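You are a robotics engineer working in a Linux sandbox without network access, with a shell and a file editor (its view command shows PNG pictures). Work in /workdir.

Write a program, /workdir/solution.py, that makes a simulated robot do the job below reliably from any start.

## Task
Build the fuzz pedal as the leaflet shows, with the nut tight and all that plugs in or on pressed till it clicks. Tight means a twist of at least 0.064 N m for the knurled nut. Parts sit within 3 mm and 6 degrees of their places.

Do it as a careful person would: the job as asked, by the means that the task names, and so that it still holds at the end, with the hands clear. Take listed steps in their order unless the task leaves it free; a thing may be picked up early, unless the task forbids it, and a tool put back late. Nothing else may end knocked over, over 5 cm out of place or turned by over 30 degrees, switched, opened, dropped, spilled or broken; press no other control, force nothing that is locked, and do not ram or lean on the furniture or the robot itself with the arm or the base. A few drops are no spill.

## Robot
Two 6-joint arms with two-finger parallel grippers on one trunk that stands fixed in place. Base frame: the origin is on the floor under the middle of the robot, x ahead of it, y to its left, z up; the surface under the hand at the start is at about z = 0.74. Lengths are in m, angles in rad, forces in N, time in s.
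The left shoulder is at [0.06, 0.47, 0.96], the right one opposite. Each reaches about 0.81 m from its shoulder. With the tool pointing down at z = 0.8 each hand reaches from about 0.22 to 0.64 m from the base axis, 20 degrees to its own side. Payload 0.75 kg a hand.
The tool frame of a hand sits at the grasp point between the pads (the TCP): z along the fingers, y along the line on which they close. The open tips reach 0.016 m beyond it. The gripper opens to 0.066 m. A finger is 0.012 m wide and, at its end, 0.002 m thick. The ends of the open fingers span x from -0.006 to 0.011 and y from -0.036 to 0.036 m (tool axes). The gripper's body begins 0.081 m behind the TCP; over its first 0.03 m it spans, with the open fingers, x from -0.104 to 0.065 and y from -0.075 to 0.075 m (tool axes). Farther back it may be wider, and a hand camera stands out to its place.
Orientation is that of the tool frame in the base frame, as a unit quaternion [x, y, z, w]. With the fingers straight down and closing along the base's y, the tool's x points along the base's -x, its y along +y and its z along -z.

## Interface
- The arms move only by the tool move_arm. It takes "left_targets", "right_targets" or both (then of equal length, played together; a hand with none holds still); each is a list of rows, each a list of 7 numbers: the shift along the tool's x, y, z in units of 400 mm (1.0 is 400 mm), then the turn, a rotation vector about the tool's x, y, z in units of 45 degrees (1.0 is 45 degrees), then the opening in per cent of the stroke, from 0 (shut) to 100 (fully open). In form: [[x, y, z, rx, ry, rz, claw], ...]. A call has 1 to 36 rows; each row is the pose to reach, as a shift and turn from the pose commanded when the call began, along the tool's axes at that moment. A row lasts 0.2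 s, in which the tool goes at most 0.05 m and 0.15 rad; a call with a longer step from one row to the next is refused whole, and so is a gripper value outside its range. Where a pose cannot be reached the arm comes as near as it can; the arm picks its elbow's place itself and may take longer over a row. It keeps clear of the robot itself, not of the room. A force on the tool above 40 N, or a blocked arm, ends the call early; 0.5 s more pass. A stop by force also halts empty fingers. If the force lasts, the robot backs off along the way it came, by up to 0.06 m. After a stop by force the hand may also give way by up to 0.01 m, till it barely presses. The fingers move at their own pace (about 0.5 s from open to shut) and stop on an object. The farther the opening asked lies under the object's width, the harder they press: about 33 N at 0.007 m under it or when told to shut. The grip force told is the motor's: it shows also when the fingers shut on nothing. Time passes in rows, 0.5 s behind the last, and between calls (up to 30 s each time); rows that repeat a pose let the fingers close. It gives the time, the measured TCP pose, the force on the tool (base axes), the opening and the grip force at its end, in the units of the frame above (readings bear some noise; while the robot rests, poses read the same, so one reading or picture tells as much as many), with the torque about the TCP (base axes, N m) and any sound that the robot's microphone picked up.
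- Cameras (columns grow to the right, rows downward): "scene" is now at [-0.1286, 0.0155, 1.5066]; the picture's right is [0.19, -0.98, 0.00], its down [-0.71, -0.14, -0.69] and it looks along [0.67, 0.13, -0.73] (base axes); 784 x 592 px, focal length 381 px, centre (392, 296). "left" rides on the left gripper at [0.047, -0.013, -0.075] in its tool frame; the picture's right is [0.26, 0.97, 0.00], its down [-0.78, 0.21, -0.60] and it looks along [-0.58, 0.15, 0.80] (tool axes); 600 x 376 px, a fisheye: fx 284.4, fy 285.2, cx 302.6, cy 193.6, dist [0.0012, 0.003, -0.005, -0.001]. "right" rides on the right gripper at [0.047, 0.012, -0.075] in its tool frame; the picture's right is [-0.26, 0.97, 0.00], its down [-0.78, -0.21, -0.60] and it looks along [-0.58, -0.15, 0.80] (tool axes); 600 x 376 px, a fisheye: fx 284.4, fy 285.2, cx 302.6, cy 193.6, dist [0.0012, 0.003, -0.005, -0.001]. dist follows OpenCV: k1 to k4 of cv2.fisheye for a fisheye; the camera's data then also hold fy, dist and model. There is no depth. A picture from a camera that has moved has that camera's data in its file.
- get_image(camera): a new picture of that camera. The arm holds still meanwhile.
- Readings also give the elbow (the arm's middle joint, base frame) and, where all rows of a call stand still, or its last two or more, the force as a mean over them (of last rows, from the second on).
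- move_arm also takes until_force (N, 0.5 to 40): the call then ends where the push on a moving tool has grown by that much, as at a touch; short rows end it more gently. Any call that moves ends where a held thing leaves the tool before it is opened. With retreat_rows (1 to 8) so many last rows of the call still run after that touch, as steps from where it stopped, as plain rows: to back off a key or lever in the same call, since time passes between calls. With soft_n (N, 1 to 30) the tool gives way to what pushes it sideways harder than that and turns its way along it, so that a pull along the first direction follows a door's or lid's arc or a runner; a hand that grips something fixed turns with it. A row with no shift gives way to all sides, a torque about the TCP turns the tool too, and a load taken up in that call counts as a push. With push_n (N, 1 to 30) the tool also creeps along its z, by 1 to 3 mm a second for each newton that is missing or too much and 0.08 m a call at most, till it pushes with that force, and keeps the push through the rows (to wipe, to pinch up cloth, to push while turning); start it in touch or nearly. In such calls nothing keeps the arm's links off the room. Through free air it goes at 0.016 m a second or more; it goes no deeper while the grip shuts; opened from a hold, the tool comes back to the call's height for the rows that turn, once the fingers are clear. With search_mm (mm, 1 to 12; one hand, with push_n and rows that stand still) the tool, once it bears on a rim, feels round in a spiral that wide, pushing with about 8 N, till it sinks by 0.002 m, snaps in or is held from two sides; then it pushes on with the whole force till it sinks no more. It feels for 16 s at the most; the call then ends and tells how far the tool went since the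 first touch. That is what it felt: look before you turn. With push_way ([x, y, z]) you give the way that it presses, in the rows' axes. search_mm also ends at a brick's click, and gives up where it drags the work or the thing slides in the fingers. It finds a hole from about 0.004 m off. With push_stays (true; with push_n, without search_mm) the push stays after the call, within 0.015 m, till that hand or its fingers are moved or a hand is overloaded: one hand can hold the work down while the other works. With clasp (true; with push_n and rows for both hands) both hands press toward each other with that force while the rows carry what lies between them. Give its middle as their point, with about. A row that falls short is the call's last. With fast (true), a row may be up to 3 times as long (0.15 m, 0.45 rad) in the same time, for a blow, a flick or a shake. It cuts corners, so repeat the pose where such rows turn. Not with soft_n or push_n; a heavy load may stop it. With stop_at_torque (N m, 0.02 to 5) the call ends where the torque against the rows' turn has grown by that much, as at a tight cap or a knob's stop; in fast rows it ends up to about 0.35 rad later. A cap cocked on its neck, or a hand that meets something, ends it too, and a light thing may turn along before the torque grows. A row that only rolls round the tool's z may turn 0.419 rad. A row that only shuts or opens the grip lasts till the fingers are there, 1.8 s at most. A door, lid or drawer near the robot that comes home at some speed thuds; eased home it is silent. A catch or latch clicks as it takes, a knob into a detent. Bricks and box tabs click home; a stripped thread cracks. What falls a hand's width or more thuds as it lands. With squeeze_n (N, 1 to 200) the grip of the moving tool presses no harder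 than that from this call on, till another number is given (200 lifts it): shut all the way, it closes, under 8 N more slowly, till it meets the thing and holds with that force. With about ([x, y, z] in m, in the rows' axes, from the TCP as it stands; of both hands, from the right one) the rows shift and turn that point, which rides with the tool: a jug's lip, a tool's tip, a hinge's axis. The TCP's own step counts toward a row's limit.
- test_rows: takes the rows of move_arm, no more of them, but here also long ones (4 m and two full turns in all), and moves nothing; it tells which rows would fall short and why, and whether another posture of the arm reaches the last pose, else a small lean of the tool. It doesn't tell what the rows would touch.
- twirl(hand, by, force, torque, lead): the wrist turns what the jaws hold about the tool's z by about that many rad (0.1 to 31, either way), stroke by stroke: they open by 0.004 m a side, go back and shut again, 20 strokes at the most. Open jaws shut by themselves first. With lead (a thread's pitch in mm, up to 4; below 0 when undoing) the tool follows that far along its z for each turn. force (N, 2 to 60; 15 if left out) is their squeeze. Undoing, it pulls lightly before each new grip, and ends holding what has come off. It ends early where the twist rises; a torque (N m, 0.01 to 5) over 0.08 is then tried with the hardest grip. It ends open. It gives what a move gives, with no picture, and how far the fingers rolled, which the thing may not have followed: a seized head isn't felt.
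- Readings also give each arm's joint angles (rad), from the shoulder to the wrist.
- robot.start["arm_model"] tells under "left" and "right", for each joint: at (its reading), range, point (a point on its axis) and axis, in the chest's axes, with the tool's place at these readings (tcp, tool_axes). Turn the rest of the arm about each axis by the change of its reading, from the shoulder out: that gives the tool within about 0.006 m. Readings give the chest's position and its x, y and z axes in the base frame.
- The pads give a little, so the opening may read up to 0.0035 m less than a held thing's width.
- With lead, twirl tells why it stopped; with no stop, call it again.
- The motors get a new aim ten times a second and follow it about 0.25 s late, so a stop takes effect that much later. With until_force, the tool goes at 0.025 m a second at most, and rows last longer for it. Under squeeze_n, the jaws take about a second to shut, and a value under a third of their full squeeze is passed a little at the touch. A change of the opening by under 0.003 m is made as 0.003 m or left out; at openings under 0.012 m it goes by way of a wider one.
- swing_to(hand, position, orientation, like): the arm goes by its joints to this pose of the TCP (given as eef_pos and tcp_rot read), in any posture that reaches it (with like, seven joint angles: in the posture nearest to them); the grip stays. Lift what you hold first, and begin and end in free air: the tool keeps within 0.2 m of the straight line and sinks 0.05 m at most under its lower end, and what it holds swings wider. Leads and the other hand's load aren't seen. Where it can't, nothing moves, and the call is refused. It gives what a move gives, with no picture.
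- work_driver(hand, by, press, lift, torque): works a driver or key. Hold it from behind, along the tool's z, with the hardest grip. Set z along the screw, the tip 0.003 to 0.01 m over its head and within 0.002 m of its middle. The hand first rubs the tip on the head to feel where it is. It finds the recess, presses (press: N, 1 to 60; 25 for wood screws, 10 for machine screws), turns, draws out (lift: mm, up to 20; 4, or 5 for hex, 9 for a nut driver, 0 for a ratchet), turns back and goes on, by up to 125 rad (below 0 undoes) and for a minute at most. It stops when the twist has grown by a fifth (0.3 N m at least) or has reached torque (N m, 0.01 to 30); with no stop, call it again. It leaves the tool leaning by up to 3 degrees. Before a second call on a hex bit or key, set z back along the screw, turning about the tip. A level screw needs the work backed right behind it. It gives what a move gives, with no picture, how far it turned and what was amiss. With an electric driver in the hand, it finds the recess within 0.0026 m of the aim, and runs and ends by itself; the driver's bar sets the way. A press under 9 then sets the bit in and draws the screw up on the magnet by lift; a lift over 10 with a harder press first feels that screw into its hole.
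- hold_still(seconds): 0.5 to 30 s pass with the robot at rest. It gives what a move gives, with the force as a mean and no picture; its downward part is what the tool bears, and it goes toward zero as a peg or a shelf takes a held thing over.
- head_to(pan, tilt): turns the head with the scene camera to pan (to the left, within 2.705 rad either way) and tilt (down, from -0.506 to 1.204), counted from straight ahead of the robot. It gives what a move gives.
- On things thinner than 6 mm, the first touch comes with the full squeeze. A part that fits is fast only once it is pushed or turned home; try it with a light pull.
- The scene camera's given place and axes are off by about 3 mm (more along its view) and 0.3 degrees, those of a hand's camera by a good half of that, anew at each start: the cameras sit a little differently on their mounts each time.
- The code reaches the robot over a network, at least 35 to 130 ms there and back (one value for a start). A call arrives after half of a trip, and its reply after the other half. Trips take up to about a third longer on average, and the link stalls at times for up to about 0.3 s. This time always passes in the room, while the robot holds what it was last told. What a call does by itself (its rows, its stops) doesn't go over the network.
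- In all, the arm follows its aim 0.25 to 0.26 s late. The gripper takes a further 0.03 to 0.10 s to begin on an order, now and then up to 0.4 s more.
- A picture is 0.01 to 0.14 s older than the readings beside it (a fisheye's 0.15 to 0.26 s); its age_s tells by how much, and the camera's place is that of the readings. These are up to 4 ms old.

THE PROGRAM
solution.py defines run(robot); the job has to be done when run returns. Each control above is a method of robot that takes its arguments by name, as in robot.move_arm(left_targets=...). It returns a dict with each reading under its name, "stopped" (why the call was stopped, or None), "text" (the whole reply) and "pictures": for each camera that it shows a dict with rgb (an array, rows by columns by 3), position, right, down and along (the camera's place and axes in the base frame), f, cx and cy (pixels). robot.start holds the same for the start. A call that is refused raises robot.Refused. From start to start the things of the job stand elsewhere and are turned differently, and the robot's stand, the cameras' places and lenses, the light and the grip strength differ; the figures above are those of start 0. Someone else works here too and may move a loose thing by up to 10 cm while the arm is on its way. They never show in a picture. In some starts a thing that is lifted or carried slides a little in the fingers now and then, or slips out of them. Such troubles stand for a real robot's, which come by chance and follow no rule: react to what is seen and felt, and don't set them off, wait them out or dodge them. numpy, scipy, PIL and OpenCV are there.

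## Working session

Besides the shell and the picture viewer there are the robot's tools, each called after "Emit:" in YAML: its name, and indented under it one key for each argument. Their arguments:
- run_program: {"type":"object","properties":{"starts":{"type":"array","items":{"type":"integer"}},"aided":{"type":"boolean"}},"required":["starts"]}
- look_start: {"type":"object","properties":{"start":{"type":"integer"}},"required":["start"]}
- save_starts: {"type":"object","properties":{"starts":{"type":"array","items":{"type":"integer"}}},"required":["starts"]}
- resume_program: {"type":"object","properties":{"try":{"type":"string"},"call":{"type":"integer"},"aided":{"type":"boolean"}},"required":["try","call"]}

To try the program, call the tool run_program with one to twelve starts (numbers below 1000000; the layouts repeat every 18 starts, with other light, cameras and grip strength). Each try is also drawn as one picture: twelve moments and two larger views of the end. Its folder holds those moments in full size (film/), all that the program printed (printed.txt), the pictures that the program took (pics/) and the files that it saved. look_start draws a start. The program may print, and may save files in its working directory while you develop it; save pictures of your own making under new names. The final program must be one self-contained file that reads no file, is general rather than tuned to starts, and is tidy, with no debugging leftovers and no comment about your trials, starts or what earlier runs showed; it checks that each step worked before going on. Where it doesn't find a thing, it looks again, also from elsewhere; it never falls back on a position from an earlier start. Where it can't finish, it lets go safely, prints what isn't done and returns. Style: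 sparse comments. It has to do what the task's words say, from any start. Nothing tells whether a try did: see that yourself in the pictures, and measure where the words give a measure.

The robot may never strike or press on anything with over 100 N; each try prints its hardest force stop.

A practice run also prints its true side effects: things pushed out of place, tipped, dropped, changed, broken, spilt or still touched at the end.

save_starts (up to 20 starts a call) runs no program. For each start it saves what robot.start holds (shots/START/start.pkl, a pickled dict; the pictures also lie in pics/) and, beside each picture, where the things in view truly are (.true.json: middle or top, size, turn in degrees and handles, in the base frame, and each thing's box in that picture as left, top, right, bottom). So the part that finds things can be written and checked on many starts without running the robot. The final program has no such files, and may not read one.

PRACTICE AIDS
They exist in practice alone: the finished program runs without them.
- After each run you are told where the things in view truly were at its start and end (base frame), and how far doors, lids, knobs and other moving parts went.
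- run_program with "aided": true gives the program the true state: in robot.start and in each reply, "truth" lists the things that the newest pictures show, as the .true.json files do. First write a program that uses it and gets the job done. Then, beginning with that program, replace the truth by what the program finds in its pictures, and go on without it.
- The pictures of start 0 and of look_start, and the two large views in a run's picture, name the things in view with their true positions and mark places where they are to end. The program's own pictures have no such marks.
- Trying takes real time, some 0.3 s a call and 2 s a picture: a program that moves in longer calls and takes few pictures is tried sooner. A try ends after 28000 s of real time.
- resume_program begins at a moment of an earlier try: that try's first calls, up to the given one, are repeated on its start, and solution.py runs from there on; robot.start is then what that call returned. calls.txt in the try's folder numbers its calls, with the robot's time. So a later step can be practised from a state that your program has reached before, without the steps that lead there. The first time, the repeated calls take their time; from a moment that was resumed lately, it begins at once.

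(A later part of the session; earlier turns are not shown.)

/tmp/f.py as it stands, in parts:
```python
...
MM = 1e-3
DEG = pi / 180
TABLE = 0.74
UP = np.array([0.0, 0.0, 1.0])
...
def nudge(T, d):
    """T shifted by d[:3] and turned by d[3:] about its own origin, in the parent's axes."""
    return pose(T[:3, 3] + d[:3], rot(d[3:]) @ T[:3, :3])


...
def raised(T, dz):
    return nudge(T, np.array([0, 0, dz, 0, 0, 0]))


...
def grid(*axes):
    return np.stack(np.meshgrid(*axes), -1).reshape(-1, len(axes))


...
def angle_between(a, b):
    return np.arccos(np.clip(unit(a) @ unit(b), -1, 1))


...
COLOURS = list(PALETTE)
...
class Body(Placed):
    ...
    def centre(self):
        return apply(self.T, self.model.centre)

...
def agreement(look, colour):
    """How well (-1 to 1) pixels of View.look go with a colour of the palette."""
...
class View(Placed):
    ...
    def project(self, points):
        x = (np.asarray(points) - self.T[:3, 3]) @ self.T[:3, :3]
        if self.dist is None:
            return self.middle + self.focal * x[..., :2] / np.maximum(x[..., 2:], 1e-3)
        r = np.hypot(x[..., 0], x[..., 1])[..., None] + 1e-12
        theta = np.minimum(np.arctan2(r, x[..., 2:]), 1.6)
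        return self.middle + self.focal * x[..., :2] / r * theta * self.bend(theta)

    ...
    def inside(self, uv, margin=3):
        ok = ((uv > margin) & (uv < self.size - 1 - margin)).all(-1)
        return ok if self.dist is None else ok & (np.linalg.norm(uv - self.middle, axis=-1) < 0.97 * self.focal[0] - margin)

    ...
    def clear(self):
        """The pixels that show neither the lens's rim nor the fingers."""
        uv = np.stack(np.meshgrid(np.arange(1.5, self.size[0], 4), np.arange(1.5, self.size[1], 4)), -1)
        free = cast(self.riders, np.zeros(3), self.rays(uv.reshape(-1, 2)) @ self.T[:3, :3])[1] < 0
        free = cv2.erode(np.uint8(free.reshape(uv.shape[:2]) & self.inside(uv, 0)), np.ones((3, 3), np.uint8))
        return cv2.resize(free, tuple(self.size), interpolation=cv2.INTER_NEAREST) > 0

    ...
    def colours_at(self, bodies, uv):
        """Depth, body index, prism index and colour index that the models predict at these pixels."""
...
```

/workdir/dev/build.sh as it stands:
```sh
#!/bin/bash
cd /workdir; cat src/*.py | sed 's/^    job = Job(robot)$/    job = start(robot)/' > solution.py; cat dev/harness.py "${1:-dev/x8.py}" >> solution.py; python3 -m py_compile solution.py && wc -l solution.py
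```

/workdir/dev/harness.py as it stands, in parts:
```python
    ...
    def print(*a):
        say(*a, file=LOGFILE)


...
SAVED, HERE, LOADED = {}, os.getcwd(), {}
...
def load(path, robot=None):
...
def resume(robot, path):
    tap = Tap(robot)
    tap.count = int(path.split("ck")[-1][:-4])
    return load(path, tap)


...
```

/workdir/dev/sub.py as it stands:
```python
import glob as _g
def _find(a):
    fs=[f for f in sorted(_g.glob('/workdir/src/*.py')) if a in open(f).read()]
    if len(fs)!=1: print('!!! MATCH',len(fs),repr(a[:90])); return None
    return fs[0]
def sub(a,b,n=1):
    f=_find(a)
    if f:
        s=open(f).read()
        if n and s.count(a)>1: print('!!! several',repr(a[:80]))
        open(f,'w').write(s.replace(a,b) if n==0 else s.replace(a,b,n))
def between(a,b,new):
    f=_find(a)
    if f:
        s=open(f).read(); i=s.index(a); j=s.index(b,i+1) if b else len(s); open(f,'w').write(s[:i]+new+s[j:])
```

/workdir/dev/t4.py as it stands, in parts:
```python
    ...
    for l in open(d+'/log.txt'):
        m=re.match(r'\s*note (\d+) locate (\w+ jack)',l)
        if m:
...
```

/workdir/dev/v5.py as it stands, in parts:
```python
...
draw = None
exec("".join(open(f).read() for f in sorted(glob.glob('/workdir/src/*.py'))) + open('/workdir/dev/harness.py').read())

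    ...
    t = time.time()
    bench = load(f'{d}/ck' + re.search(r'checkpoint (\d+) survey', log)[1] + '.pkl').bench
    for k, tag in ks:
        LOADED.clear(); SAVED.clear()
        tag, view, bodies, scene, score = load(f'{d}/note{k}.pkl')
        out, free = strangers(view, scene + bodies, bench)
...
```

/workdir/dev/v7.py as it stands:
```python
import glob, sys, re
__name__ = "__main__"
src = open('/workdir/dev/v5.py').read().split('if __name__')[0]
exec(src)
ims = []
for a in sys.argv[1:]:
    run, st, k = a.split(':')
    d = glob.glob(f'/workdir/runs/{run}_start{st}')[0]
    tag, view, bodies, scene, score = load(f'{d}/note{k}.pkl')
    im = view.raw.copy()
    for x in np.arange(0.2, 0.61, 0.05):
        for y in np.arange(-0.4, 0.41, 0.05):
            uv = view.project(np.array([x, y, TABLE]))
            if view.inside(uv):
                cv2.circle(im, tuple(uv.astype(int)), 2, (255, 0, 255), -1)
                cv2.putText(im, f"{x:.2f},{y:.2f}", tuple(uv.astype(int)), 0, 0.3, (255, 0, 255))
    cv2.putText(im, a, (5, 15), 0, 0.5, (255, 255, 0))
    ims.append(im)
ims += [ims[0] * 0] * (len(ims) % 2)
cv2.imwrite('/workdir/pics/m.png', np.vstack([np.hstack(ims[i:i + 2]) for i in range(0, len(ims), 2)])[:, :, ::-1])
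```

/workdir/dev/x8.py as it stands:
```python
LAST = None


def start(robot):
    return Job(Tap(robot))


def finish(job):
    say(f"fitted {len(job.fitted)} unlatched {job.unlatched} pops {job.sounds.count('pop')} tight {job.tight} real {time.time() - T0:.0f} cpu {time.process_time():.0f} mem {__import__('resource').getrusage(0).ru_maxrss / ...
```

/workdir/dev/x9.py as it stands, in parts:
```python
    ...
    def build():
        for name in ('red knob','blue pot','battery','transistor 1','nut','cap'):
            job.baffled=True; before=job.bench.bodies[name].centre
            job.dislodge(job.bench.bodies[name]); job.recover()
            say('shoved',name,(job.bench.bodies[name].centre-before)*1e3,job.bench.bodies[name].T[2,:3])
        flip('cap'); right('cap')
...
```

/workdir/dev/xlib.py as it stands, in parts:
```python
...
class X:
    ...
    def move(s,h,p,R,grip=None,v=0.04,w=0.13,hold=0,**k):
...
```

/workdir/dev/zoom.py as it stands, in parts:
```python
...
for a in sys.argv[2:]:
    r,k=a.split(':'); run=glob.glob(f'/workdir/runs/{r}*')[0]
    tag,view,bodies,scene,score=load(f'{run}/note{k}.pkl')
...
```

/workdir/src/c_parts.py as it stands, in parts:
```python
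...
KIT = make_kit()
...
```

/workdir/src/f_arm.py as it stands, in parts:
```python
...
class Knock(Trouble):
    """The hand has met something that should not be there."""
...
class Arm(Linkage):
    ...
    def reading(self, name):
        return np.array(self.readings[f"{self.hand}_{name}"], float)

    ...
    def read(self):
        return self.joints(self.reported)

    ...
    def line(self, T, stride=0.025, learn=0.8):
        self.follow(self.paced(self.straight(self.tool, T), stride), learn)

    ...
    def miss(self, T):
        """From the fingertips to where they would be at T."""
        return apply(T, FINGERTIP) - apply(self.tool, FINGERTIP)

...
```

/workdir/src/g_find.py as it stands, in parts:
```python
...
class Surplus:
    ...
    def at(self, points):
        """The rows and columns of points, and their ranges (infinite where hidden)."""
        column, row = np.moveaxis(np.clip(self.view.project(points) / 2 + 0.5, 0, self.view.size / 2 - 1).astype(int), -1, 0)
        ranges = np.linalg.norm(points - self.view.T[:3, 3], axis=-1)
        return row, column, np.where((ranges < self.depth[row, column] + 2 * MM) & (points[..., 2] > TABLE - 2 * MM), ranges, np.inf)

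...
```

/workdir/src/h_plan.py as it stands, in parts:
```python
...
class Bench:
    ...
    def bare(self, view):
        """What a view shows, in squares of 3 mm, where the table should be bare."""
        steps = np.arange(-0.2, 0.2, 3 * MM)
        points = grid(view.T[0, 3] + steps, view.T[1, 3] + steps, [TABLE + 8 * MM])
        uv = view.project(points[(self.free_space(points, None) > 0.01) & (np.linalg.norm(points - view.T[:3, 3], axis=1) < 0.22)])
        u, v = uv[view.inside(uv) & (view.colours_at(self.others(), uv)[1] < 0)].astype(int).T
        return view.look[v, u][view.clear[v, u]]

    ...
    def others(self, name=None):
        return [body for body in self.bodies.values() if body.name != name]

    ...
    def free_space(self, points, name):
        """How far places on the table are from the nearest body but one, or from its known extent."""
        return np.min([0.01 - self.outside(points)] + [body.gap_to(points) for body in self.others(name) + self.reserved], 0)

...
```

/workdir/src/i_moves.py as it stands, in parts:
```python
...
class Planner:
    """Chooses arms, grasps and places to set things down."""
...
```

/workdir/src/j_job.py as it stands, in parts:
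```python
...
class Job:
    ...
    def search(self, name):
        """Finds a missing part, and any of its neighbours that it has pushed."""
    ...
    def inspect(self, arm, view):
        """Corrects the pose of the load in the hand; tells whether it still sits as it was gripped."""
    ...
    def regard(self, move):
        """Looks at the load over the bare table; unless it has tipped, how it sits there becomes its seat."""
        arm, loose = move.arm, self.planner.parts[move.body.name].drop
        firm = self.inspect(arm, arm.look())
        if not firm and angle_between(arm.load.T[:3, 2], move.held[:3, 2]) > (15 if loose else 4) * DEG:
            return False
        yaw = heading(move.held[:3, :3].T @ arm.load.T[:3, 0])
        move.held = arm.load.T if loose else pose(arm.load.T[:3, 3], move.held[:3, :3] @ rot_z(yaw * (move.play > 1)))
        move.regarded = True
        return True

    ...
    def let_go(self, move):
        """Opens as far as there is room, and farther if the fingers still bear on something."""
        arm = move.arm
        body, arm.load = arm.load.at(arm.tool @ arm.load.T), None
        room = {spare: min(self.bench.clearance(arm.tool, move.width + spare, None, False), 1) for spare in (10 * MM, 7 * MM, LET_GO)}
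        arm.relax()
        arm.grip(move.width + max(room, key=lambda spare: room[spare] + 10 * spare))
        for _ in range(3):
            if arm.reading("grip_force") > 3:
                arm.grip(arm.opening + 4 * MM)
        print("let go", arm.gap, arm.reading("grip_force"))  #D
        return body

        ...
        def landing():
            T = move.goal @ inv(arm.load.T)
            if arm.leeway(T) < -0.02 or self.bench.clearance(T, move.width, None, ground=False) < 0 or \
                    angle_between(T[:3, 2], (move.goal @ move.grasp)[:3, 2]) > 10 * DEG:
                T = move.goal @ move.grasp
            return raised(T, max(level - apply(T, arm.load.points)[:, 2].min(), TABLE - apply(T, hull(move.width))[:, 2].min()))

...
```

Emit:
run_program:
  starts: [230,185]

```text
start 230: the program ran to its end; ended at 2290 s after 1245 calls; force stops 0; side effects: none; picture: runs/083_start230/film.png
truly, at the start (base frame, m): pedal base middle [0.448, -0.029, 0.75], turned -95.0 degrees; pedal cover middle [0.45, -0.141, 0.755], turned -92.0 degrees; switch washer middle [0.509, -0.262, 0.754], turned -95.0 degrees; circuit board middle [0.476, 0.102, 0.756], turned -90.0 degrees; pedal battery middle [0.286, 0.044, 0.748], turned -92.0 degrees; transistor middle [0.531, 0.194, 0.745], turned 131.0 degrees; white jack socket middle [0.515, 0.037, 0.747], turned -37.0 degrees; black jack socket middle [0.577, -0.106, 0.747], turned -117.0 degrees; red potentiometer middle [0.33, 0.216, 0.748], turned -110.0 degrees; yellow potentiometer middle [0.349, 0.061, 0.748], turned 174.0 degrees; blue potentiometer middle [0.38, 0.16, 0.748], turned -167.0 degrees; foot switch middle [0.337, -0.152, 0.748], turned -78.0 degrees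; knurled nut middle [0.341, -0.257, 0.744], turned 126.0 degrees; red knob middle [0.453, -0.27, 0.748], turned -64.0 degrees; yellow knob middle [0.356, -0.205, 0.748], turned -82.0 degrees; blue knob middle [0.594, 0.069, 0.748], turned 138.0 degrees
truly, at the end (base frame, m): pedal base middle [0.364, -0.049, 0.75], turned -96.0 degrees; pedal cover middle [0.365, -0.049, 0.76], turned -96.0 degrees; switch washer middle [0.342, -0.047, 0.776], turned 54.0 degrees; black jack socket middle [0.369, -0.065, 0.764], turned -95.0 degrees; red potentiometer middle [0.419, -0.04, 0.773], turned -95.0 degrees; yellow potentiometer middle [0.417, -0.067, 0.773], turned -5.0 degrees; blue potentiometer middle [0.394, -0.052, 0.773], turned -5.0 degrees; foot switch middle [0.342, -0.047, 0.777], turned 173.0 degrees; knurled nut middle [0.342, -0.047, 0.782], turned -36.0 degrees; red knob middle [0.419, -0.04, 0.785], turned -97.0 degrees; yellow knob middle [0.417, -0.067, 0.785], turned -94.0 degrees; blue knob middle [0.394, -0.052, 0.785], turned -94.0 degrees; switch topper middle [0.342, -0.047, 0.797], turned -129.0 degrees; thumb nut middle [0.424, 0.602, 0.906], turned -90.0 degrees; black block middle [0.409, -0.463, 0.795], turned -90.0 degrees; guard cage middle [0.424, 0.67, 0.857], turned -90.0 degrees
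fitted 17 unlatched 0 pops 4 tight True real 1456 cpu 279 mem 331

start 185: the program ran to its end; ended at 1593 s after 939 calls; force stops 0; side effects: none; picture: runs/083_start185/film.png
truly, at the start (base frame, m): pedal base middle [0.379, 0.014, 0.75], turned -95.0 degrees; pedal cover middle [0.445, -0.077, 0.755], turned -91.0 degrees; switch washer middle [0.438, -0.179, 0.754], turned -89.0 degrees; circuit board middle [0.544, 0.091, 0.756], turned -67.0 degrees; pedal battery middle [0.426, 0.26, 0.748], turned 15.0 degrees; transistor middle [0.322, 0.18, 0.745], turned -62.0 degrees; transistor middle [0.599, 0.198, 0.745], turned -103.0 degrees; white jack socket middle [0.379, 0.161, 0.747], turned -46.0 degrees; black jack socket middle [0.539, 0.164, 0.747], turned -26.0 degrees; red potentiometer middle [0.346, -0.068, 0.748], turned -90.0 degrees; yellow potentiometer middle [0.269, 0.165, 0.748], turned -26.0 degrees; blue potentiometer middle [0.455, 0.367, 0.748], turned -1.0 degrees; foot switch middle [0.416, 0.153, 0.748], turned 92.0 degrees; knurled nut middle [0.574, -0.143, 0.744], turned -28.0 degrees; red knob middle [0.548, 0.02, 0.748], turned -177.0 degrees; yellow knob middle [0.381, -0.144, 0.748], turned 34.0 degrees
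truly, at the end (base frame, m): pedal base middle [0.353, 0.074, 0.75], turned -135.0 degrees; pedal cover middle [0.353, 0.074, 0.76], turned -135.0 degrees; switch washer middle [0.337, 0.09, 0.776], turned 16.0 degrees; knurled nut middle [0.337, 0.09, 0.782], turned -44.0 degrees; red knob middle [0.4, 0.046, 0.785], turned -135.0 degrees; yellow knob middle [0.381, 0.027, 0.785], turned -136.0 degrees; blue knob middle [0.374, 0.053, 0.785], turned -134.0 degrees; switch topper middle [0.337, 0.09, 0.797], turned -165.0 degrees; thumb nut middle [0.424, 0.652, 0.906], turned -90.0 degrees; red block middle [0.337, -0.485, 0.783], turned -86.0 degrees; black block middle [0.409, -0.413, 0.795], turned -90.0 degrees; teal block middle [0.409, -0.485, 0.77], turned -94.0 degrees; yellow block middle [0.337, -0.413, 0.758], turned -89.0 degrees; red block middle [0.481, -0.413, 0.783], turned -92.0 degrees; scrap tray middle [0.377, 0.492, 0.755], turned -90.0 degrees; blown valve middle [0.517, 0.471, 0.786], turned -90.0 degrees
fitted 17 unlatched 0 pops 1 tight True real 939 cpu 115 mem 322
```

```bash
cd /workdir; for s in 230 185; do echo == $s; grep -n "^Trouble\|=====\|search\|DISOWN\|BAFFLED" runs/083_start$s/log.txt | cut -c1-150; done
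```

```text
== 230
6:  note 0 search switch score 0.46 d [0.09 0.08 0.33] [0. 0. 0.]
16:  note 1 search switch score 0.43 d [0.02 0.09 0.34] [0. 0. 0.]
26:  note 2 search switch score 0.41 d [0.06 0.12 0.53] [0. 0. 0.]
36:  note 3 search switch score 0.42 d [0.12 0.12 0.58] [0. 0. 0.]
48:===== battery
54:Trouble with fitting the battery: stopped in row 3 (left hand): the held thing left the tool; the commanded pose is now the measured one
55:  note 8 search battery score 0.47 d [  0.31   0.71 -22.14] [0. 0. 0.]
65:  note 9 search battery score 0.53 d [  0.37  -0.7  -21.91] [0. 0. 0.]
83:Trouble with fitting the battery: the battery does not go home
88:  note 17 search battery score 0.45 d [-0.54 -1.19 -0.11] [0. 0. 0.]
98:  note 18 search battery score 0.54 d [-0.83 -1.19  0.14] [0. 0. 0.]
121:===== board
168:===== transistor 1
195:Trouble with fitting the transistor 1: the transistor 1 does not go home
200:  note 47 search transistor 1 score 0.52 d [-1.36  0.68  0.  ] [0. 0. 0.]
202:  note 48 search transistor 1 score 0.57 d [-1.57  0.63 -0.01] [0. 0. 0.]
229:Trouble with fitting the transistor 1: stopped in row 6 (left hand): the held thing left the tool; the commanded pose is now the measured one
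236:  note 58 search transistor 1 score 0.51 d [-16.76 -12.05 -20.62] [0. 0. 0.]
253:  note 62 search transistor 1 score 0.30 d [-1.47 -0.13  0.07] [0. 0. 0.]
263:  note 63 search transistor 1 score 0.37 d [-1.47 -0.09  0.12] [0. 0. 0.]
273:  note 64 search transistor 1 score 0.39 d [-1.57 -0.03  0.02] [0. 0. 0.]
283:  note 65 search transistor 1 score 0.40 d [-1.49 -0.07  0.14] [0. 0. 0.]
306:===== transistor 2
317:Trouble with fitting the transistor 2: the yellow pot or the yellow knob or the transistor 2 seems to have been moved
318:  note 76 search yellow pot score 0.58 d [-0.28  0.76  0.38] [0. 0. 0.]
320:  note 77 search yellow pot score 0.63 d [-1.41  1.79  0.65] [0. 0. 0.]
323:  note 78 search yellow knob score 0.66 d [-0.04  0.1   0.18] [0. 0. 0.]
326:  note 79 search yellow knob score 0.64 d [-0.47  0.85  0.14] [0. 0. 0.]
328:  note 80 search transistor 2 score 0.63 d [ 2.   -3.66  0.02] [0. 0. 0.]
330:  note 81 search transistor 2 score 0.59 d [ 1.99 -3.66  0.07] [0. 0. 0.]
363:===== black jack
386:===== white jack
419:===== blue pot
451:===== yellow pot
480:Trouble with fitting the yellow pot: the yellow pot does not go home
485:  note 126 search yellow pot score 0.38 d [-2.75 -1.65 -0.17] [0. 0. 0.]
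495:  note 127 search yellow pot score 0.41 d [-0.55  0.21  0.32] [0. 0. 0.]
505:  note 128 search yellow pot score 0.41 d [-0.83 -2.16  0.31] [0. 0. 0.]
515:  note 129 search yellow pot score 0.41 d [-0.83 -2.17  0.32] [0. 0. 0.]
538:===== red pot
578:===== switch
610:===== cover
634:===== washer
658:===== nut
743:===== cap
791:===== blue knob
842:===== yellow knob
869:===== red knob
916:Trouble with fitting the red knob: the red knob does not go home
924:  note 258 search red knob score 0.77 d [ 0.27 -1.62  0.62] [0. 0. 0.]
927:  note 259 search red knob score 0.77 d [ 0.28 -1.62  0.58] [0. 0. 0.]
989:Trouble with fitting the red knob: the red knob does not go home
997:  note 280 search red knob score 0.77 d [ 0.39 -0.59  0.24] [0. 0. 0.]
1000:  note 281 search red knob score 0.77 d [ 0.4  -0.59  0.18] [0. 0. 0.]
== 185
16:===== battery
37:===== board
59:===== transistor 1
98:===== transistor 2
138:===== black jack
160:===== white jack
186:===== blue pot
226:===== yellow pot
256:===== red pot
286:===== switch
316:===== cover
365:===== washer
389:===== nut
456:===== cap
480:===== blue knob
534:===== yellow knob
576:===== red knob
```

```bash
cd /workdir; sed -n 304,362p runs/083_start230/log.txt | cut -c1-150; grep -n checkpoint runs/083_start230/log.txt | head -8; python3 dev/v7.py 083:230:75 083:230:82
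```

```text
let go 0.0187 0.0
== checkpoint 333 transistor 1 t=636.9 real=403
===== transistor 2
  note 72 locate transistor 2 score 0.61 d [ 1.07 -0.37 -0.07] [-0.45  0.27  1.9 ]
straddle [-0.    0.43  1.01]
take left transistor 2 miss [-0.79  1.51  1.06] tilt 27
gap 0.0088 0.01 33.0 miss [-0.79  1.51  1.06]
  note 73 inspect True transistor 2 score 0.54 d [-0.71  0.04  0.02] [-0.04 -0.04  0.55]
      unmoved 0.54 0.55
  note 74 inspect True transistor 2 score 0.54 d [-0.02  0.03  0.01] [-0.04 -0.3   0.06]
put [-0.21  0.49 -0.54] [-4.   4.4  3.6] tilt 28
let go 0.0198 0.0
  note 75 locate transistor 2 score 0.65 d [-2.44  5.84 -0.08] [-0.29  0.13  0.13]
Trouble with fitting the transistor 2: the yellow pot or the yellow knob or the transistor 2 seems to have been moved
  note 76 search yellow pot score 0.58 d [-0.28  0.76  0.38] [0. 0. 0.]
     up [-1. -0. -0.] False
  note 77 search yellow pot score 0.63 d [-1.41  1.79  0.65] [0. 0. 0.]
     up [-1.   -0.01  0.  ] False
      orient yellow knob [-0.   -0.37]
  note 78 search yellow knob score 0.66 d [-0.04  0.1   0.18] [0. 0. 0.]
     up [0.01 0.   1.  ] False
      orient yellow knob [-0.   -0.37]
  note 79 search yellow knob score 0.64 d [-0.47  0.85  0.14] [0. 0. 0.]
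     up [0. 0. 1.] False
  note 80 search transistor 2 score 0.63 d [ 2.   -3.66  0.02] [0. 0. 0.]
     up [-1.    0.   -0.05] False
  note 81 search transistor 2 score 0.59 d [ 1.99 -3.66  0.07] [0. 0. 0.]
     up [-1.    0.   -0.05] False
  note 82 locate transistor 2 score 0.66 d [-1.99  3.56 -0.08] [-0.24  0.11  0.36]
straddle [-0.94 -1.33 -1.15]
take right transistor 2 miss [-0.75 -2.85 -1.2 ] tilt 42
gap 0.0088 0.01 32.9 miss [-0.75 -2.85 -1.2 ]
   slid? 0.52 0.53 [-2.24 -0.06 -0.22  0.53  0.01  0.22]
  note 83 inspect False transistor 2 score 0.52 d [-2.31  0.03 -0.03] [0.03 0.07 0.29]
      unmoved 0.69 0.69
  note 84 inspect True transistor 2 score 0.69 d [-0.01 -0.09 -0.03] [-0.1   0.07 -0.06]
put [-0.37 -0.67 -0.07] [-4.2 -3.4  3.8] tilt 35
let go 0.0198 0.0
  note 85 locate transistor 2 score 0.53 d [-1.73  1.91 -0.08] [ 0.48  0.11 -1.39]
straddle [1.02 0.03 0.13]
take right transistor 2 miss [1.03 0.14 1.15] tilt 0
gap 0.0077 0.0088 32.5 miss [1.03 0.14 1.15]
  note 86 inspect True transistor 2 score 0.44 d [-0.14  0.06  0.03] [ 0.09 -0.31 -5.9 ]
      unmoved 0.3 0.21
   slid? 0.3 0.35 [-1.71 -0.22  3.78 -0.01 -1.02 -0.96]
  note 87 inspect True transistor 2 score 0.30 d [-0.09  0.01 -0.04] [0.   0.07 0.02]
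  note 88 sight base score 0.45 d [-0.89 -0.63 -1.12] [-0.94  0.23  0.09]
      load on pedal [ 0.03  0.41 19.88  0.7   0.75  0.22]
      unmoved 0.36 0.35
  note 89 inspect True transistor 2 score 0.36 d [-0.08  0.03 -0.04] [ 0.12  0.16 -0.03]
  note 90 sight base score 0.47 d [-0.04 -0.07  0.29] [ 0.06  0.11 -0.04]
      load on pedal [-0.5  -0.99 11.77  0.06  0.16  0.08]
ABOVE [0.34 0.2  5.39]
ENTER -1.0 [ 0.63 -0.15  2.22] [-1.5 -2.1  7.4]
PRESS 8 [ 0.63 -0.34  2.02] [-0.2 -0.2 10.6]
   [395 move_arm] heard: snap
PRESS 14 [ 0.72 -0.24  0.92] [ 1.6  2.2 15.8]
let go 0.0187 0.1
== checkpoint 400 transistor 2 t=778.3 real=481
5:== checkpoint 59 survey t=102.2 real=106
47:== checkpoint 80 arranged t=181.5 real=141
120:== checkpoint 150 battery t=303.7 real=206
167:== checkpoint 209 board t=397.8 real=265
305:== checkpoint 333 transistor 1 t=636.9 real=403
362:== checkpoint 400 transistor 2 t=778.3 real=481
385:== checkpoint 424 black jack t=818.1 real=502
418:== checkpoint 454 white jack t=864.5 real=529
```

View /workdir/pics/m.png

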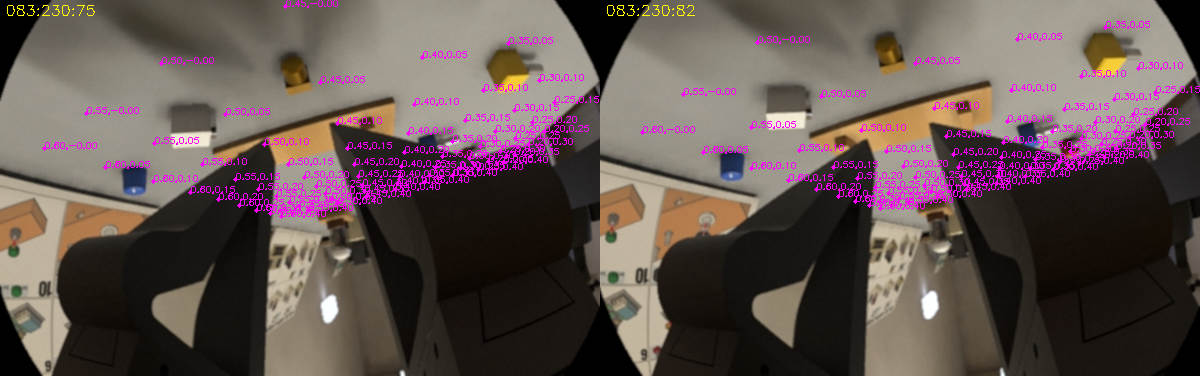

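```bash
cd /workdir; cat > dev/v8.py <<'EOF'
import glob, sys, re
draw = None
exec("".join(open(f).read() for f in sorted(glob.glob('/workdir/src/*.py'))) + open('/workdir/dev/harness.py').read())
rows = []
for d in sorted(sum((glob.glob(f'/workdir/runs/{r}*') for r in sys.argv[1:]), [])):
    log = open(d + '/log.txt').read()
    bench = load(f'{d}/ck' + re.search(r'checkpoint (\d+) survey', log)[1] + '.pkl').bench
    for k in re.findall(r"note (\d+) locate", log):
        LOADED.clear(); SAVED.clear()
        tag, view, bodies, scene, score = load(f'{d}/note{k}.pkl')
        if score < 0.3: continue
        bench.bodies = {b.name: b for b in scene + bodies}
        steps = np.arange(-0.2, 0.2, 3 * MM)
        points = grid(view.T[0, 3] + steps, view.T[1, 3] + steps, [TABLE + 8 * MM])
        ranges = np.linalg.norm(points - view.T[:3, 3], axis=1)
        keep = (bench.free_space(points, None) > 0.01) & (ranges < 0.22)
        uv, ranges = view.project(points[keep]), ranges[keep]
        keep = view.inside(uv) & (view.colours_at(bench.others(), uv)[1] < 0)
        (u, v), ranges = uv[keep].astype(int).T, ranges[keep]
        look, ranges = view.look[v, u][view.clear[v, u]], ranges[view.clear[v, u]] / (view.T[2, 3] - TABLE)
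        for key, area in {KIT[n].key: KIT[n].area for n in bench.bodies if n in KIT}.items():
            if key in ("white", "black"): continue
            m = agreement(look, COLOURS.index(key)) > 0.3
            a = [int(9 * (m & (ranges < lim)).sum()) for lim in (99, 3, 2.5, 2)]
            if a[0] > 0.6 * (250 + area / 10): print(d[-12:], k, bodies[0].name, key, a, int(250 + area / 10), 'height', round(view.T[2, 3] - TABLE, 3))
        rows.append([9 * (ranges < lim).sum() for lim in (99, 3, 2.5, 2)])
print(len(rows), np.median(rows, 0), np.mean(rows, 0))
EOF
python3 dev/v8.py 073 083 > /tmp/a.txt & python3 dev/v8.py 075 080; wait; cat /tmp/a.txt
```

```text
075_start176 37 transistor 2 yellow [306, 306, 0, 0] 284 height 0.075
075_start176 37 transistor 2 brass [261, 261, 0, 0] 254 height 0.075
075_start185 3 battery purple [396, 396, 396, 396] 288 height 0.139
075_start185 9 board purple [315, 315, 315, 315] 288 height 0.122
075_start185 49 black jack purple [180, 180, 180, 180] 288 height 0.122
080_start188 116 nut brass [153, 153, 153, 153] 254 height 0.135
080_start188 172 yellow knob brass [297, 297, 297, 297] 254 height 0.12
080_start189 3 battery gold [207, 207, 9, 0] 265 height 0.072
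080_start189 3 battery yellow [207, 207, 0, 0] 284 height 0.072
080_start189 3 battery red [180, 180, 9, 0] 284 height 0.072
080_start189 3 battery brass [207, 207, 0, 0] 254 height 0.072
080_start189 106 switch blue [171, 171, 0, 0] 284 height 0.07
080_start192 83 blue pot yellow [243, 0, 0, 0] 284 height 0.064
080_start192 83 blue pot brass [243, 0, 0, 0] 254 height 0.064
080_start194 24 transistor 1 yellow [315, 315, 72, 0] 284 height 0.073
713 [15786. 15786. 15570. 14562.] [16010.08 15947.84 15707.54 15068.58]
073_start167 33 transistor 2 brass [171, 171, 171, 171] 254 height 0.081
073_start167 33 transistor 2 gold [171, 171, 171, 171] 265 height 0.081
073_start167 36 transistor 2 brass [162, 162, 162, 162] 254 height 0.137
073_start167 36 transistor 2 gold [171, 171, 171, 171] 265 height 0.137
073_start167 42 black jack brass [198, 198, 198, 198] 254 height 0.126
073_start167 100 switch brass [315, 315, 315, 315] 254 height 0.139
073_start170 199 yellow knob brass [189, 189, 189, 189] 254 height 0.121
073_start171 3 battery gold [234, 234, 0, 0] 265 height 0.072
073_start171 3 battery yellow [270, 270, 0, 0] 284 height 0.072
073_start171 3 battery red [234, 234, 18, 0] 284 height 0.072
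073_start171 3 battery brass [261, 261, 0, 0] 254 height 0.072
083_start230 75 transistor 2 yellow [297, 297, 72, 0] 284 height 0.075
083_start230 75 transistor 2 brass [297, 297, 72, 0] 254 height 0.075
083_start230 75 transistor 2 gold [297, 297, 72, 0] 265 height 0.075
083_start230 82 transistor 2 yellow [180, 180, 180, 0] 284 height 0.083
083_start230 82 transistor 2 brass [180, 180, 180, 0] 254 height 0.083
083_start230 82 transistor 2 gold [180, 180, 180, 0] 265 height 0.083
422 [16299.  16236.  16087.5 15390. ] [16339.18 16332.48 16200.26 15702.21]
```

```bash
cd /workdir; cat > dev/p1.py <<'EOF'
exec(open('/workdir/dev/sub.py').read())
sub('''        uv = view.project(points[(self.free_space(points, None) > 0.01) & (np.linalg.norm(points - view.T[:3, 3], axis=1) < 0.22)])
''', '''        near = np.linalg.norm(points - view.T[:3, 3], axis=1) < min(2.2 * (view.T[2, 3] - TABLE), 0.22)
        uv = view.project(points[near & (self.free_space(points, None) > 0.01)])
''')
EOF
python3 dev/p1.py
cat > dev/mk_stale.sh <<'EOS'
#!/bin/bash
# mk_stale.sh NOTICE(0/1)
cd /workdir; (cat dev/x8.py; cat <<EOT
LAST='transistor 2'
def start(robot):
    job=resume(robot,'/workdir/runs/083_start230/ck333.pkl'); job.planner.parts.update({k:v for k,v in KIT.items() if k!='base'})
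    for b in job.bench.others('base'):
        if b.name in KIT: b.model=KIT[b.name].model
    cover=job.bench.bodies['cover']; true=cover.centre*[1,1,0]+TABLE*UP+[0,0.04,0]
    print('cover', cover.centre, {b.name: b.centre[:2] for b in job.bench.others()})
    cover.T=nudge(cover.T,np.r_[0.06,-0.075,0,0,0,0])
    plain=Planner.spots
    Planner.spots=lambda self,body: ([true] if not self.bench.bodies['cover'].vouched else [])+plain(self,body)
    if not $1: Job.notice=lambda self,view: None
    return job
EOT
) > dev/x9.py; dev/build.sh dev/x9.py
EOS
chmod +x dev/mk_stale.sh; dev/mk_stale.sh 0; sed -n 330,335p runs/083_start230/calls.txt
```

```text
2754 solution.py
330 633.1 s move_arm
331 634.3 s move_arm
332 635.6 s move_arm
333 636.9 s move_arm
334 651.0 s move_arm
335 656.5 s move_arm
```

Emit:
resume_program:
  try: "083_start230"
  call: 333

```text
start 230: the program ran to its end; ended at 1596 s after 284 calls; force stops 1, the hardest at 40 N; side effects: none; picture: runs/084_start230/film.png
truly, at the start (base frame, m): pedal base middle [0.448, -0.029, 0.75], turned -95.0 degrees; pedal cover middle [0.45, -0.141, 0.755], turned -92.0 degrees; switch washer middle [0.509, -0.262, 0.754], turned -95.0 degrees; circuit board middle [0.476, 0.102, 0.756], turned -90.0 degrees; pedal battery middle [0.286, 0.044, 0.748], turned -92.0 degrees; transistor middle [0.531, 0.194, 0.745], turned 131.0 degrees; white jack socket middle [0.515, 0.037, 0.747], turned -37.0 degrees; black jack socket middle [0.577, -0.106, 0.747], turned -117.0 degrees; red potentiometer middle [0.33, 0.216, 0.748], turned -110.0 degrees; yellow potentiometer middle [0.349, 0.061, 0.748], turned 174.0 degrees; blue potentiometer middle [0.38, 0.16, 0.748], turned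 -167.0 degrees; foot switch middle [0.337, -0.152, 0.748], turned -78.0 degrees; knurled nut middle [0.341, -0.257, 0.744], turned 126.0 degrees; red knob middle [0.453, -0.27, 0.748], turned -64.0 degrees; yellow knob middle [0.356, -0.205, 0.748], turned -82.0 degrees; blue knob middle [0.594, 0.069, 0.748], turned 138.0 degrees
truly, at the end (base frame, m): pedal base middle [0.354, -0.043, 0.75], turned -89.0 degrees; pedal cover middle [0.46, -0.133, 0.755], turned -93.0 degrees; switch washer middle [0.509, -0.262, 0.754], turned -95.0 degrees; circuit board middle [0.37, -0.043, 0.757], turned -88.0 degrees; pedal battery middle [0.3, -0.044, 0.757], turned -89.0 degrees; transistor middle [0.332, -0.025, 0.763], turned -89.0 degrees; transistor middle [0.333, -0.062, 0.763], turned 88.0 degrees; white jack socket middle [0.515, 0.037, 0.747], turned -37.0 degrees; black jack socket middle [0.577, -0.106, 0.747], turned -117.0 degrees; red potentiometer middle [0.33, 0.216, 0.748], turned -110.0 degrees; yellow potentiometer middle [0.349, 0.061, 0.748], turned 174.0 degrees; blue potentiometer middle [0.38, 0.16, 0.748], turned -167.0 degrees; foot switch middle [0.337, -0.152, 0.748], turned -78.0 degrees; knurled nut middle [0.341, -0.257, 0.744], turned 126.0 degrees; red knob middle [0.453, -0.27, 0.748], turned -64.0 degrees; yellow knob middle [0.356, -0.205, 0.748], turned -82.0 degrees
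fitted 4 unlatched 0 pops 0 tight False real 821 cpu 263 mem 403
```

```bash
cd /workdir; grep -v "^      \|^     up" runs/084_start230/log.txt | cut -c1-190 | head -110
```

```text
cover [ 0.45 -0.14  0.75] {'cover': array([ 0.45, -0.14]), 'washer': array([ 0.51, -0.27]), 'nut': array([ 0.34, -0.26]), 'cap': array([ 0.27, -0.2 ]), 'transistor 2': array([0.61, 0.26]), '
===== transistor 2
  note 0 locate transistor 2 score 0.62 d [ 0.49  0.28 -0.07] [-0.28  0.39  0.78]
straddle [-1.16  1.68  0.77]
take left transistor 2 miss [-1.42  2.11  0.74] tilt 35
gap 0.0088 0.01 33.1 miss [-1.42  2.11  0.74]
  note 1 inspect True transistor 2 score 0.56 d [0.27 0.06 0.02] [-0.04 -0.27  0.66]
  note 2 inspect True transistor 2 score 0.53 d [0.02 0.01 0.01] [-0.03 -0.19  0.04]
put [ -5.27  11.21 -32.1 ] [-7.3 12.4 28. ] tilt 35
let go 0.0198 0.1
  note 3 locate transistor 2 score 0.05 d [3.52 1.69 0.01] [-0.   -0.   -1.42]
Trouble with fitting the transistor 2: the transistor 2 is not where it was
  note 4 search transistor 2 score 0.43 d [  2.13 -11.89  -0.16] [0. 0. 0.]
  note 5 search transistor 2 score 0.05 d [  3.76 -12.63  -0.07] [0. 0. 0.]
  note 6 search transistor 2 score 0.10 d [-46.07  69.65  20.18] [0. 0. 0.]
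  note 7 search transistor 2 score 0.03 d [ 79.05 -82.46  87.16] [0. 0. 0.]
  note 8 search transistor 2 score 0.06 d [-158.34  -70.86   -0.4 ] [0. 0. 0.]
  note 9 search transistor 2 score 0.15 d [-155.78   27.69    1.93] [0. 0. 0.]
  note 10 search transistor 2 score 0.11 d [ 1.55 -0.24  0.04] [0. 0. 0.]
  note 11 search transistor 2 score 0.41 d [ 1.76 -1.94 -0.19] [0. 0. 0.]
  note 12 search transistor 2 score 0.05 d [ 3.32 -0.82 -0.19] [0. 0. 0.]
  note 13 search transistor 2 score 0.05 d [ 3.32 -0.82 -0.19] [0. 0. 0.]
  note 14 search transistor 2 score 0.05 d [-44.91  74.23  18.96] [0. 0. 0.]
  note 15 search transistor 2 score 0.05 d [ 3.32 -0.82 -0.19] [0. 0. 0.]
  note 16 search transistor 2 score 0.15 d [27.25 62.49 69.96] [0. 0. 0.]
  note 17 search transistor 2 score 0.40 d [ 8.25  7.85 -0.17] [0. 0. 0.]
  note 18 search transistor 2 score 0.40 d [ 8.25  7.85 -0.17] [0. 0. 0.]
  note 19 search transistor 2 score 0.40 d [ 8.25  7.85 -0.17] [0. 0. 0.]
  note 20 search transistor 2 score 0.29 d [385.56  53.96  -0.17] [0. 0. 0.]
  note 21 search transistor 2 score 0.29 d [385.56  53.96  -0.17] [0. 0. 0.]
  note 22 search transistor 2 score 0.29 d [385.56  53.96  -0.17] [0. 0. 0.]
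  note 23 search transistor 2 score 0.29 d [385.56  53.96  -0.17] [0. 0. 0.]
  note 24 search transistor 2 score 0.29 d [385.56  53.96  -0.17] [0. 0. 0.]
  note 25 search transistor 2 score 0.13 d [-154.85  156.11    1.66] [0. 0. 0.]
  note 26 search transistor 2 score 0.42 d [-5.49  0.1  -0.19] [0. 0. 0.]
  note 27 search transistor 2 score 0.42 d [-5.49  0.1  -0.19] [0. 0. 0.]
  note 28 search transistor 2 score 0.42 d [-5.49  0.1  -0.19] [0. 0. 0.]
  note 29 search transistor 2 score 0.42 d [-5.49  0.1  -0.19] [0. 0. 0.]
  note 30 search transistor 2 score 0.42 d [-5.49  0.1  -0.19] [0. 0. 0.]
  note 31 search transistor 2 score 0.38 d [ 6.82 -2.69 -0.2 ] [0. 0. 0.]
  note 32 locate transistor 2 score 0.22 d [-2.5  -4.07 -0.01] [ 0.02 -0.02 -7.56]
   [441 move_arm] stops so far: 1, the hardest at 40 N | stopped in row 4 (right hand): the force on the tool passed its limit at 40 N (the readings are from after the stop); the commanded p
Trouble with fitting the transistor 2: stopped in row 4 (right hand): the force on the tool passed its limit at 40 N (the readings are from after the stop); the commanded pose is now the mea
   [442 move_arm] stops so far: 1, the hardest at 40 N
   [443 move_arm] stops so far: 1, the hardest at 40 N
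   [444 swing_to] stops so far: 1, the hardest at 40 N
   [445 move_arm] stops so far: 1, the hardest at 40 N
  note 33 search cover score 0.62 d [-50.49  82.13   0.77] [0. 0. 0.]
   [447 move_arm] stops so far: 1, the hardest at 40 N
  note 34 search cover score 0.72 d [-50.19  82.25   0.29] [0. 0. 0.]
   neighbour transistor 2 0.0
   [449 move_arm] stops so far: 1, the hardest at 40 N
   [451 move_arm] stops so far: 1, the hardest at 40 N
  note 35 search transistor 2 score 0.15 d [ 7.05 12.74 32.82] [0. 0. 0.]
   [453 move_arm] stops so far: 1, the hardest at 40 N
  note 36 search transistor 2 score 0.18 d [ 8.3  11.09 32.57] [0. 0. 0.]
   [455 move_arm] stops so far: 1, the hardest at 40 N
  note 37 search yellow knob score 0.64 d [0.44 0.17 0.19] [0. 0. 0.]
   [457 move_arm] stops so far: 1, the hardest at 40 N
  note 38 search yellow knob score 0.64 d [0.42 0.25 0.14] [0. 0. 0.]
   [459 move_arm] stops so far: 1, the hardest at 40 N
  note 39 search switch score 0.45 d [-0.22 -0.27 -0.36] [0. 0. 0.]
   [461 move_arm] stops so far: 1, the hardest at 40 N
  note 40 search switch score 0.42 d [-0.24 -0.25 -0.31] [0. 0. 0.]
   [463 move_arm] stops so far: 1, the hardest at 40 N
  note 41 search switch score 0.40 d [-0.22 -0.22 -0.03] [0. 0. 0.]
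   [465 move_arm] stops so far: 1, the hardest at 40 N
  note 42 search switch score 0.42 d [-0.3  -0.26 -0.07] [0. 0. 0.]
   [467 move_arm] stops so far: 1, the hardest at 40 N
  note 43 search base score 0.53 d [ 0.26 -1.51 -0.75] [0. 0. 0.]
   [469 move_arm] stops so far: 1, the hardest at 40 N
  note 44 search base score 0.55 d [ 0.27 -1.5  -0.78] [0. 0. 0.]
   [471 move_arm] stops so far: 1, the hardest at 40 N
   [473 move_arm] stops so far: 1, the hardest at 40 N
  note 45 search transistor 2 score 0.17 d [ 9.03 12.09 28.55] [0. 0. 0.]
   [475 move_arm] stops so far: 1, the hardest at 40 N
  note 46 search transistor 2 score 0.19 d [ 8.3  10.78 33.24] [0. 0. 0.]
   [477 move_arm] stops so far: 1, the hardest at 40 N
  note 47 search transistor 2 score 0.18 d [ 8.74 11.1  32.56] [0. 0. 0.]
   [479 move_arm] stops so far: 1, the hardest at 40 N
  note 48 search transistor 2 score 0.23 d [ 7.34 11.81 30.83] [0. 0. 0.]
   [481 move_arm] stops so far: 1, the hardest at 40 N
  note 49 search transistor 2 score 0.22 d [ 7.77 11.75 30.73] [0. 0. 0.]
   [483 move_arm] stops so far: 1, the hardest at 40 N
  note 50 search transistor 2 score 0.21 d [ 7.79 11.88 31.34] [0. 0. 0.]
   [485 move_arm] stops so far: 1, the hardest at 40 N
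   [487 move_arm] stops so far: 1, the hardest at 40 N
   [488 move_arm] stops so far: 1, the hardest at 40 N
   [490 move_arm] stops so far: 1, the hardest at 40 N
   [492 move_arm] stops so far: 1, the hardest at 40 N
   [494 move_arm] stops so far: 1, the hardest at 40 N
   [496 move_arm] stops so far: 1, the hardest at 40 N
  note 51 search transistor 2 score 0.04 d [-52.5   73.27  16.67] [0. 0. 0.]
   [498 move_arm] stops so far: 1, the hardest at 40 N
  note 52 search transistor 2 score 0.01 d [-170.6   -62.44   -0.01] [0. 0. 0.]
   [500 move_arm] stops so far: 1, the hardest at 40 N
  note 53 search transistor 2 score 0.04 d [-170.27   27.69    1.99] [0. 0. 0.]
   [502 move_arm] stops so far: 1, the hardest at 40 N
   [504 move_arm] stops so far: 1, the hardest at 40 N
   [506 move_arm] stops so far: 1, the hardest at 40 N
  note 54 search transistor 2 score 0.05 d [-172.89   98.1     0.14] [0. 0. 0.]
   [508 move_arm] stops so far: 1, the hardest at 40 N
  note 55 search transistor 2 score 0.33 d [390.07  65.29   0.  ] [0. 0. 0.]
   [510 move_arm] stops so far: 1, the hardest at 40 N
  note 56 search transistor 2 score 0.33 d [390.07  65.29   0.  ] [0. 0. 0.]
   [512 move_arm] stops so far: 1, the hardest at 40 N
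  note 57 search transistor 2 score 0.42 d [-33.76 196.68   1.97] [0. 0. 0.]
   [514 move_arm] stops so far: 1, the hardest at 40 N
   [515 move_arm] stops so far: 1, the hardest at 40 N
  note 58 search transistor 2 score 0.33 d [390.07  65.29   0.  ] [0. 0. 0.]
```

```bash
cd /workdir; cat > dev/p1.py <<'EOF'
exec(open('/workdir/dev/sub.py').read())
sub('''        arm = move.arm
        level = arm.load.at(move.goal).points[:, 2].min()
''', '''        arm, droop = move.arm, move.arm.droop
        level = arm.load.at(move.goal).points[:, 2].min()
''')
sub('''        self.inspect(arm, arm.look())
        T = landing()
        arm.line(raised(T, -1.5 * MM), stride=0.006, learn=0)
        print("put", arm.miss(T) * 1e3, arm.reading("ft_force"), "tilt", round(angle_between(T[:3, 2], -UP) / DEG))  #D
''', '''        print("over", arm.miss(landing()) * 1e3, arm.reading("ft_force"))  #D
        if -arm.miss(landing())[2] < 0.024:
            self.inspect(arm, arm.look())
            arm.line(raised(landing(), -1.5 * MM), stride=0.006, learn=0)
        print("put", arm.miss(landing()) * 1e3, arm.reading("ft_force"), "tilt", round(angle_between(landing()[:3, 2], -UP) / DEG))  #D
        if -arm.miss(landing())[2] > 0.012:
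            arm.droop = droop
            raise Knock(f"something is in the way of the {arm.load.name}")
''')
EOF
python3 dev/p1.py; grep -v "^      \|^     up\|stops so far: 1, the hardest at 40 N$" runs/084_start230/log.txt | cut -c1-150 | sed -n '75,140p'
python3 - <<'EOF'
import pickle, glob, numpy as np
# how far over its aim does a travel end normally? (from send logs is not direct) -> see after test
EOF
dev/mk_stale.sh 0
```

```text
  note 63 search transistor 2 score 0.17 d [-177.43  254.36    0.14] [0. 0. 0.]
  note 64 search transistor 2 score 0.31 d [ 5.3  11.93 27.39] [0. 0. 0.]
  note 65 search transistor 2 score 0.24 d [ 7.02 11.99 30.52] [0. 0. 0.]
  note 66 search transistor 2 score 0.29 d [ 6.92 12.   30.52] [0. 0. 0.]
  note 67 search transistor 2 score 0.29 d [ 6.92 12.   30.52] [0. 0. 0.]
   neighbour cover 0.55
  note 68 locate transistor 2 score 0.49 d [-1.41  1.76 -0.04] [0.09 0.09 4.16]
straddle [-1.39 -0.53 -1.25]
take right transistor 2 miss [-1.7  -0.87 -0.68] tilt 42
gap 0.0088 0.01 33.3 miss [-1.7  -0.87 -0.68]
  note 69 inspect True transistor 2 score 0.43 d [-0.42 -0.02 -0.  ] [-0.01  0.08  0.01]
  note 70 inspect True transistor 2 score 0.42 d [-0.12 -0.07 -0.04] [-0.08  0.2   0.1 ]
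put [-0.55 -0.43  0.17] [ 1.3 -0.2  2.7] tilt 39
let go 0.0198 0.0
  note 71 search transistor 2 score 0.32 d [-4.65 -2.1   0.  ] [0. 0. 0.]
  note 72 search transistor 2 score 0.39 d [-4.67 -2.1   0.02] [0. 0. 0.]
  note 73 search transistor 2 score 0.42 d [-4.66 -2.06  0.  ] [0. 0. 0.]
  note 74 locate transistor 2 score 0.58 d [-0.19  0.77 -0.08] [-0.35  0.43 -1.55]
straddle [ 0.35  0.19 -0.14]
take right transistor 2 miss [0.55 0.19 0.06] tilt 1
gap 0.0075 0.0088 33.3 miss [0.55 0.19 0.06]
  note 75 inspect True transistor 2 score 0.38 d [ 0.6  -0.08  0.03] [-0.04 -0.39  2.33]
   slid? 0.28 0.37 [-1.32 -0.14  3.84 -0.82 -1.57  3.26]
  note 76 inspect True transistor 2 score 0.28 d [0.08 0.13 0.05] [ 0.1  -0.07  0.17]
  note 77 sight base score 0.43 d [-1.15  1.03 -0.1 ] [0.08 0.06 0.25]
   slid? 0.3 0.38 [-1.36 -0.15  4.22 -1.38 -0.65  2.55]
  note 78 inspect True transistor 2 score 0.30 d [0.09 0.07 0.04] [ 0.08 -0.04  0.07]
  note 79 sight base score 0.47 d [0.04 0.04 0.34] [ 0.1   0.05 -0.02]
ABOVE [ 0.41 -0.11  5.91]
ENTER -1.0 [0.43 0.   3.93] [-0.8 -3.4  9.3]
PRESS 8 [ 0.52 -0.1   3.73] [0.7 0.6 9.3]
PRESS 14 [ 0.56 -0.55  0.43] [ 3.6  3.1 12.1]
PRESS 20 [ 0.55 -0.14 -1.27] [ 3.3  4.6 19.9]
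let go 0.0187 0.1
== checkpoint 616 transistor 2 t=1588.6 real=819
2758 solution.py
```

Emit:
resume_program:
  try: "083_start230"
  call: 333

```text
start 230: the program ran to its end; ended at 880 s after 99 calls; force stops 0; side effects: none; picture: runs/085_start230/film.png
truly, at the start (base frame, m): pedal base middle [0.448, -0.029, 0.75], turned -95.0 degrees; pedal cover middle [0.45, -0.141, 0.755], turned -92.0 degrees; switch washer middle [0.509, -0.262, 0.754], turned -95.0 degrees; circuit board middle [0.476, 0.102, 0.756], turned -90.0 degrees; pedal battery middle [0.286, 0.044, 0.748], turned -92.0 degrees; transistor middle [0.531, 0.194, 0.745], turned 131.0 degrees; white jack socket middle [0.515, 0.037, 0.747], turned -37.0 degrees; black jack socket middle [0.577, -0.106, 0.747], turned -117.0 degrees; red potentiometer middle [0.33, 0.216, 0.748], turned -110.0 degrees; yellow potentiometer middle [0.349, 0.061, 0.748], turned 174.0 degrees; blue potentiometer middle [0.38, 0.16, 0.748], turned -167.0 degrees; foot switch middle [0.337, -0.152, 0.748], turned -78.0 degrees; knurled nut middle [0.341, -0.257, 0.744], turned 126.0 degrees; red knob middle [0.453, -0.27, 0.748], turned -64.0 degrees; yellow knob middle [0.356, -0.205, 0.748], turned -82.0 degrees; blue knob middle [0.594, 0.069, 0.748], turned 138.0 degrees
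truly, at the end (base frame, m): pedal base middle [0.354, -0.043, 0.75], turned -89.0 degrees; pedal cover middle [0.45, -0.141, 0.755], turned -92.0 degrees; switch washer middle [0.509, -0.262, 0.754], turned -95.0 degrees; circuit board middle [0.369, -0.043, 0.757], turned -89.0 degrees; pedal battery middle [0.299, -0.044, 0.757], turned -89.0 degrees; transistor middle [0.331, -0.025, 0.763], turned -89.0 degrees; transistor middle [0.332, -0.062, 0.763], turned 0.0 degrees; white jack socket middle [0.515, 0.037, 0.747], turned -37.0 degrees; black jack socket middle [0.577, -0.106, 0.747], turned -117.0 degrees; red potentiometer middle [0.33, 0.216, 0.748], turned -110.0 degrees; yellow potentiometer middle [0.349, 0.061, 0.748], turned 174.0 degrees; blue potentiometer middle [0.38, 0.16, 0.748], turned -167.0 degrees; foot switch middle [0.337, -0.152, 0.748], turned -78.0 degrees; knurled nut middle [0.341, -0.257, 0.744], turned 126.0 degrees; red knob middle [0.453, -0.27, 0.748], turned -64.0 degrees; yellow knob middle [0.356, -0.205, 0.748], turned -82.0 degrees
fitted 4 unlatched 0 pops 0 tight False real 149 cpu 41 mem 192
```

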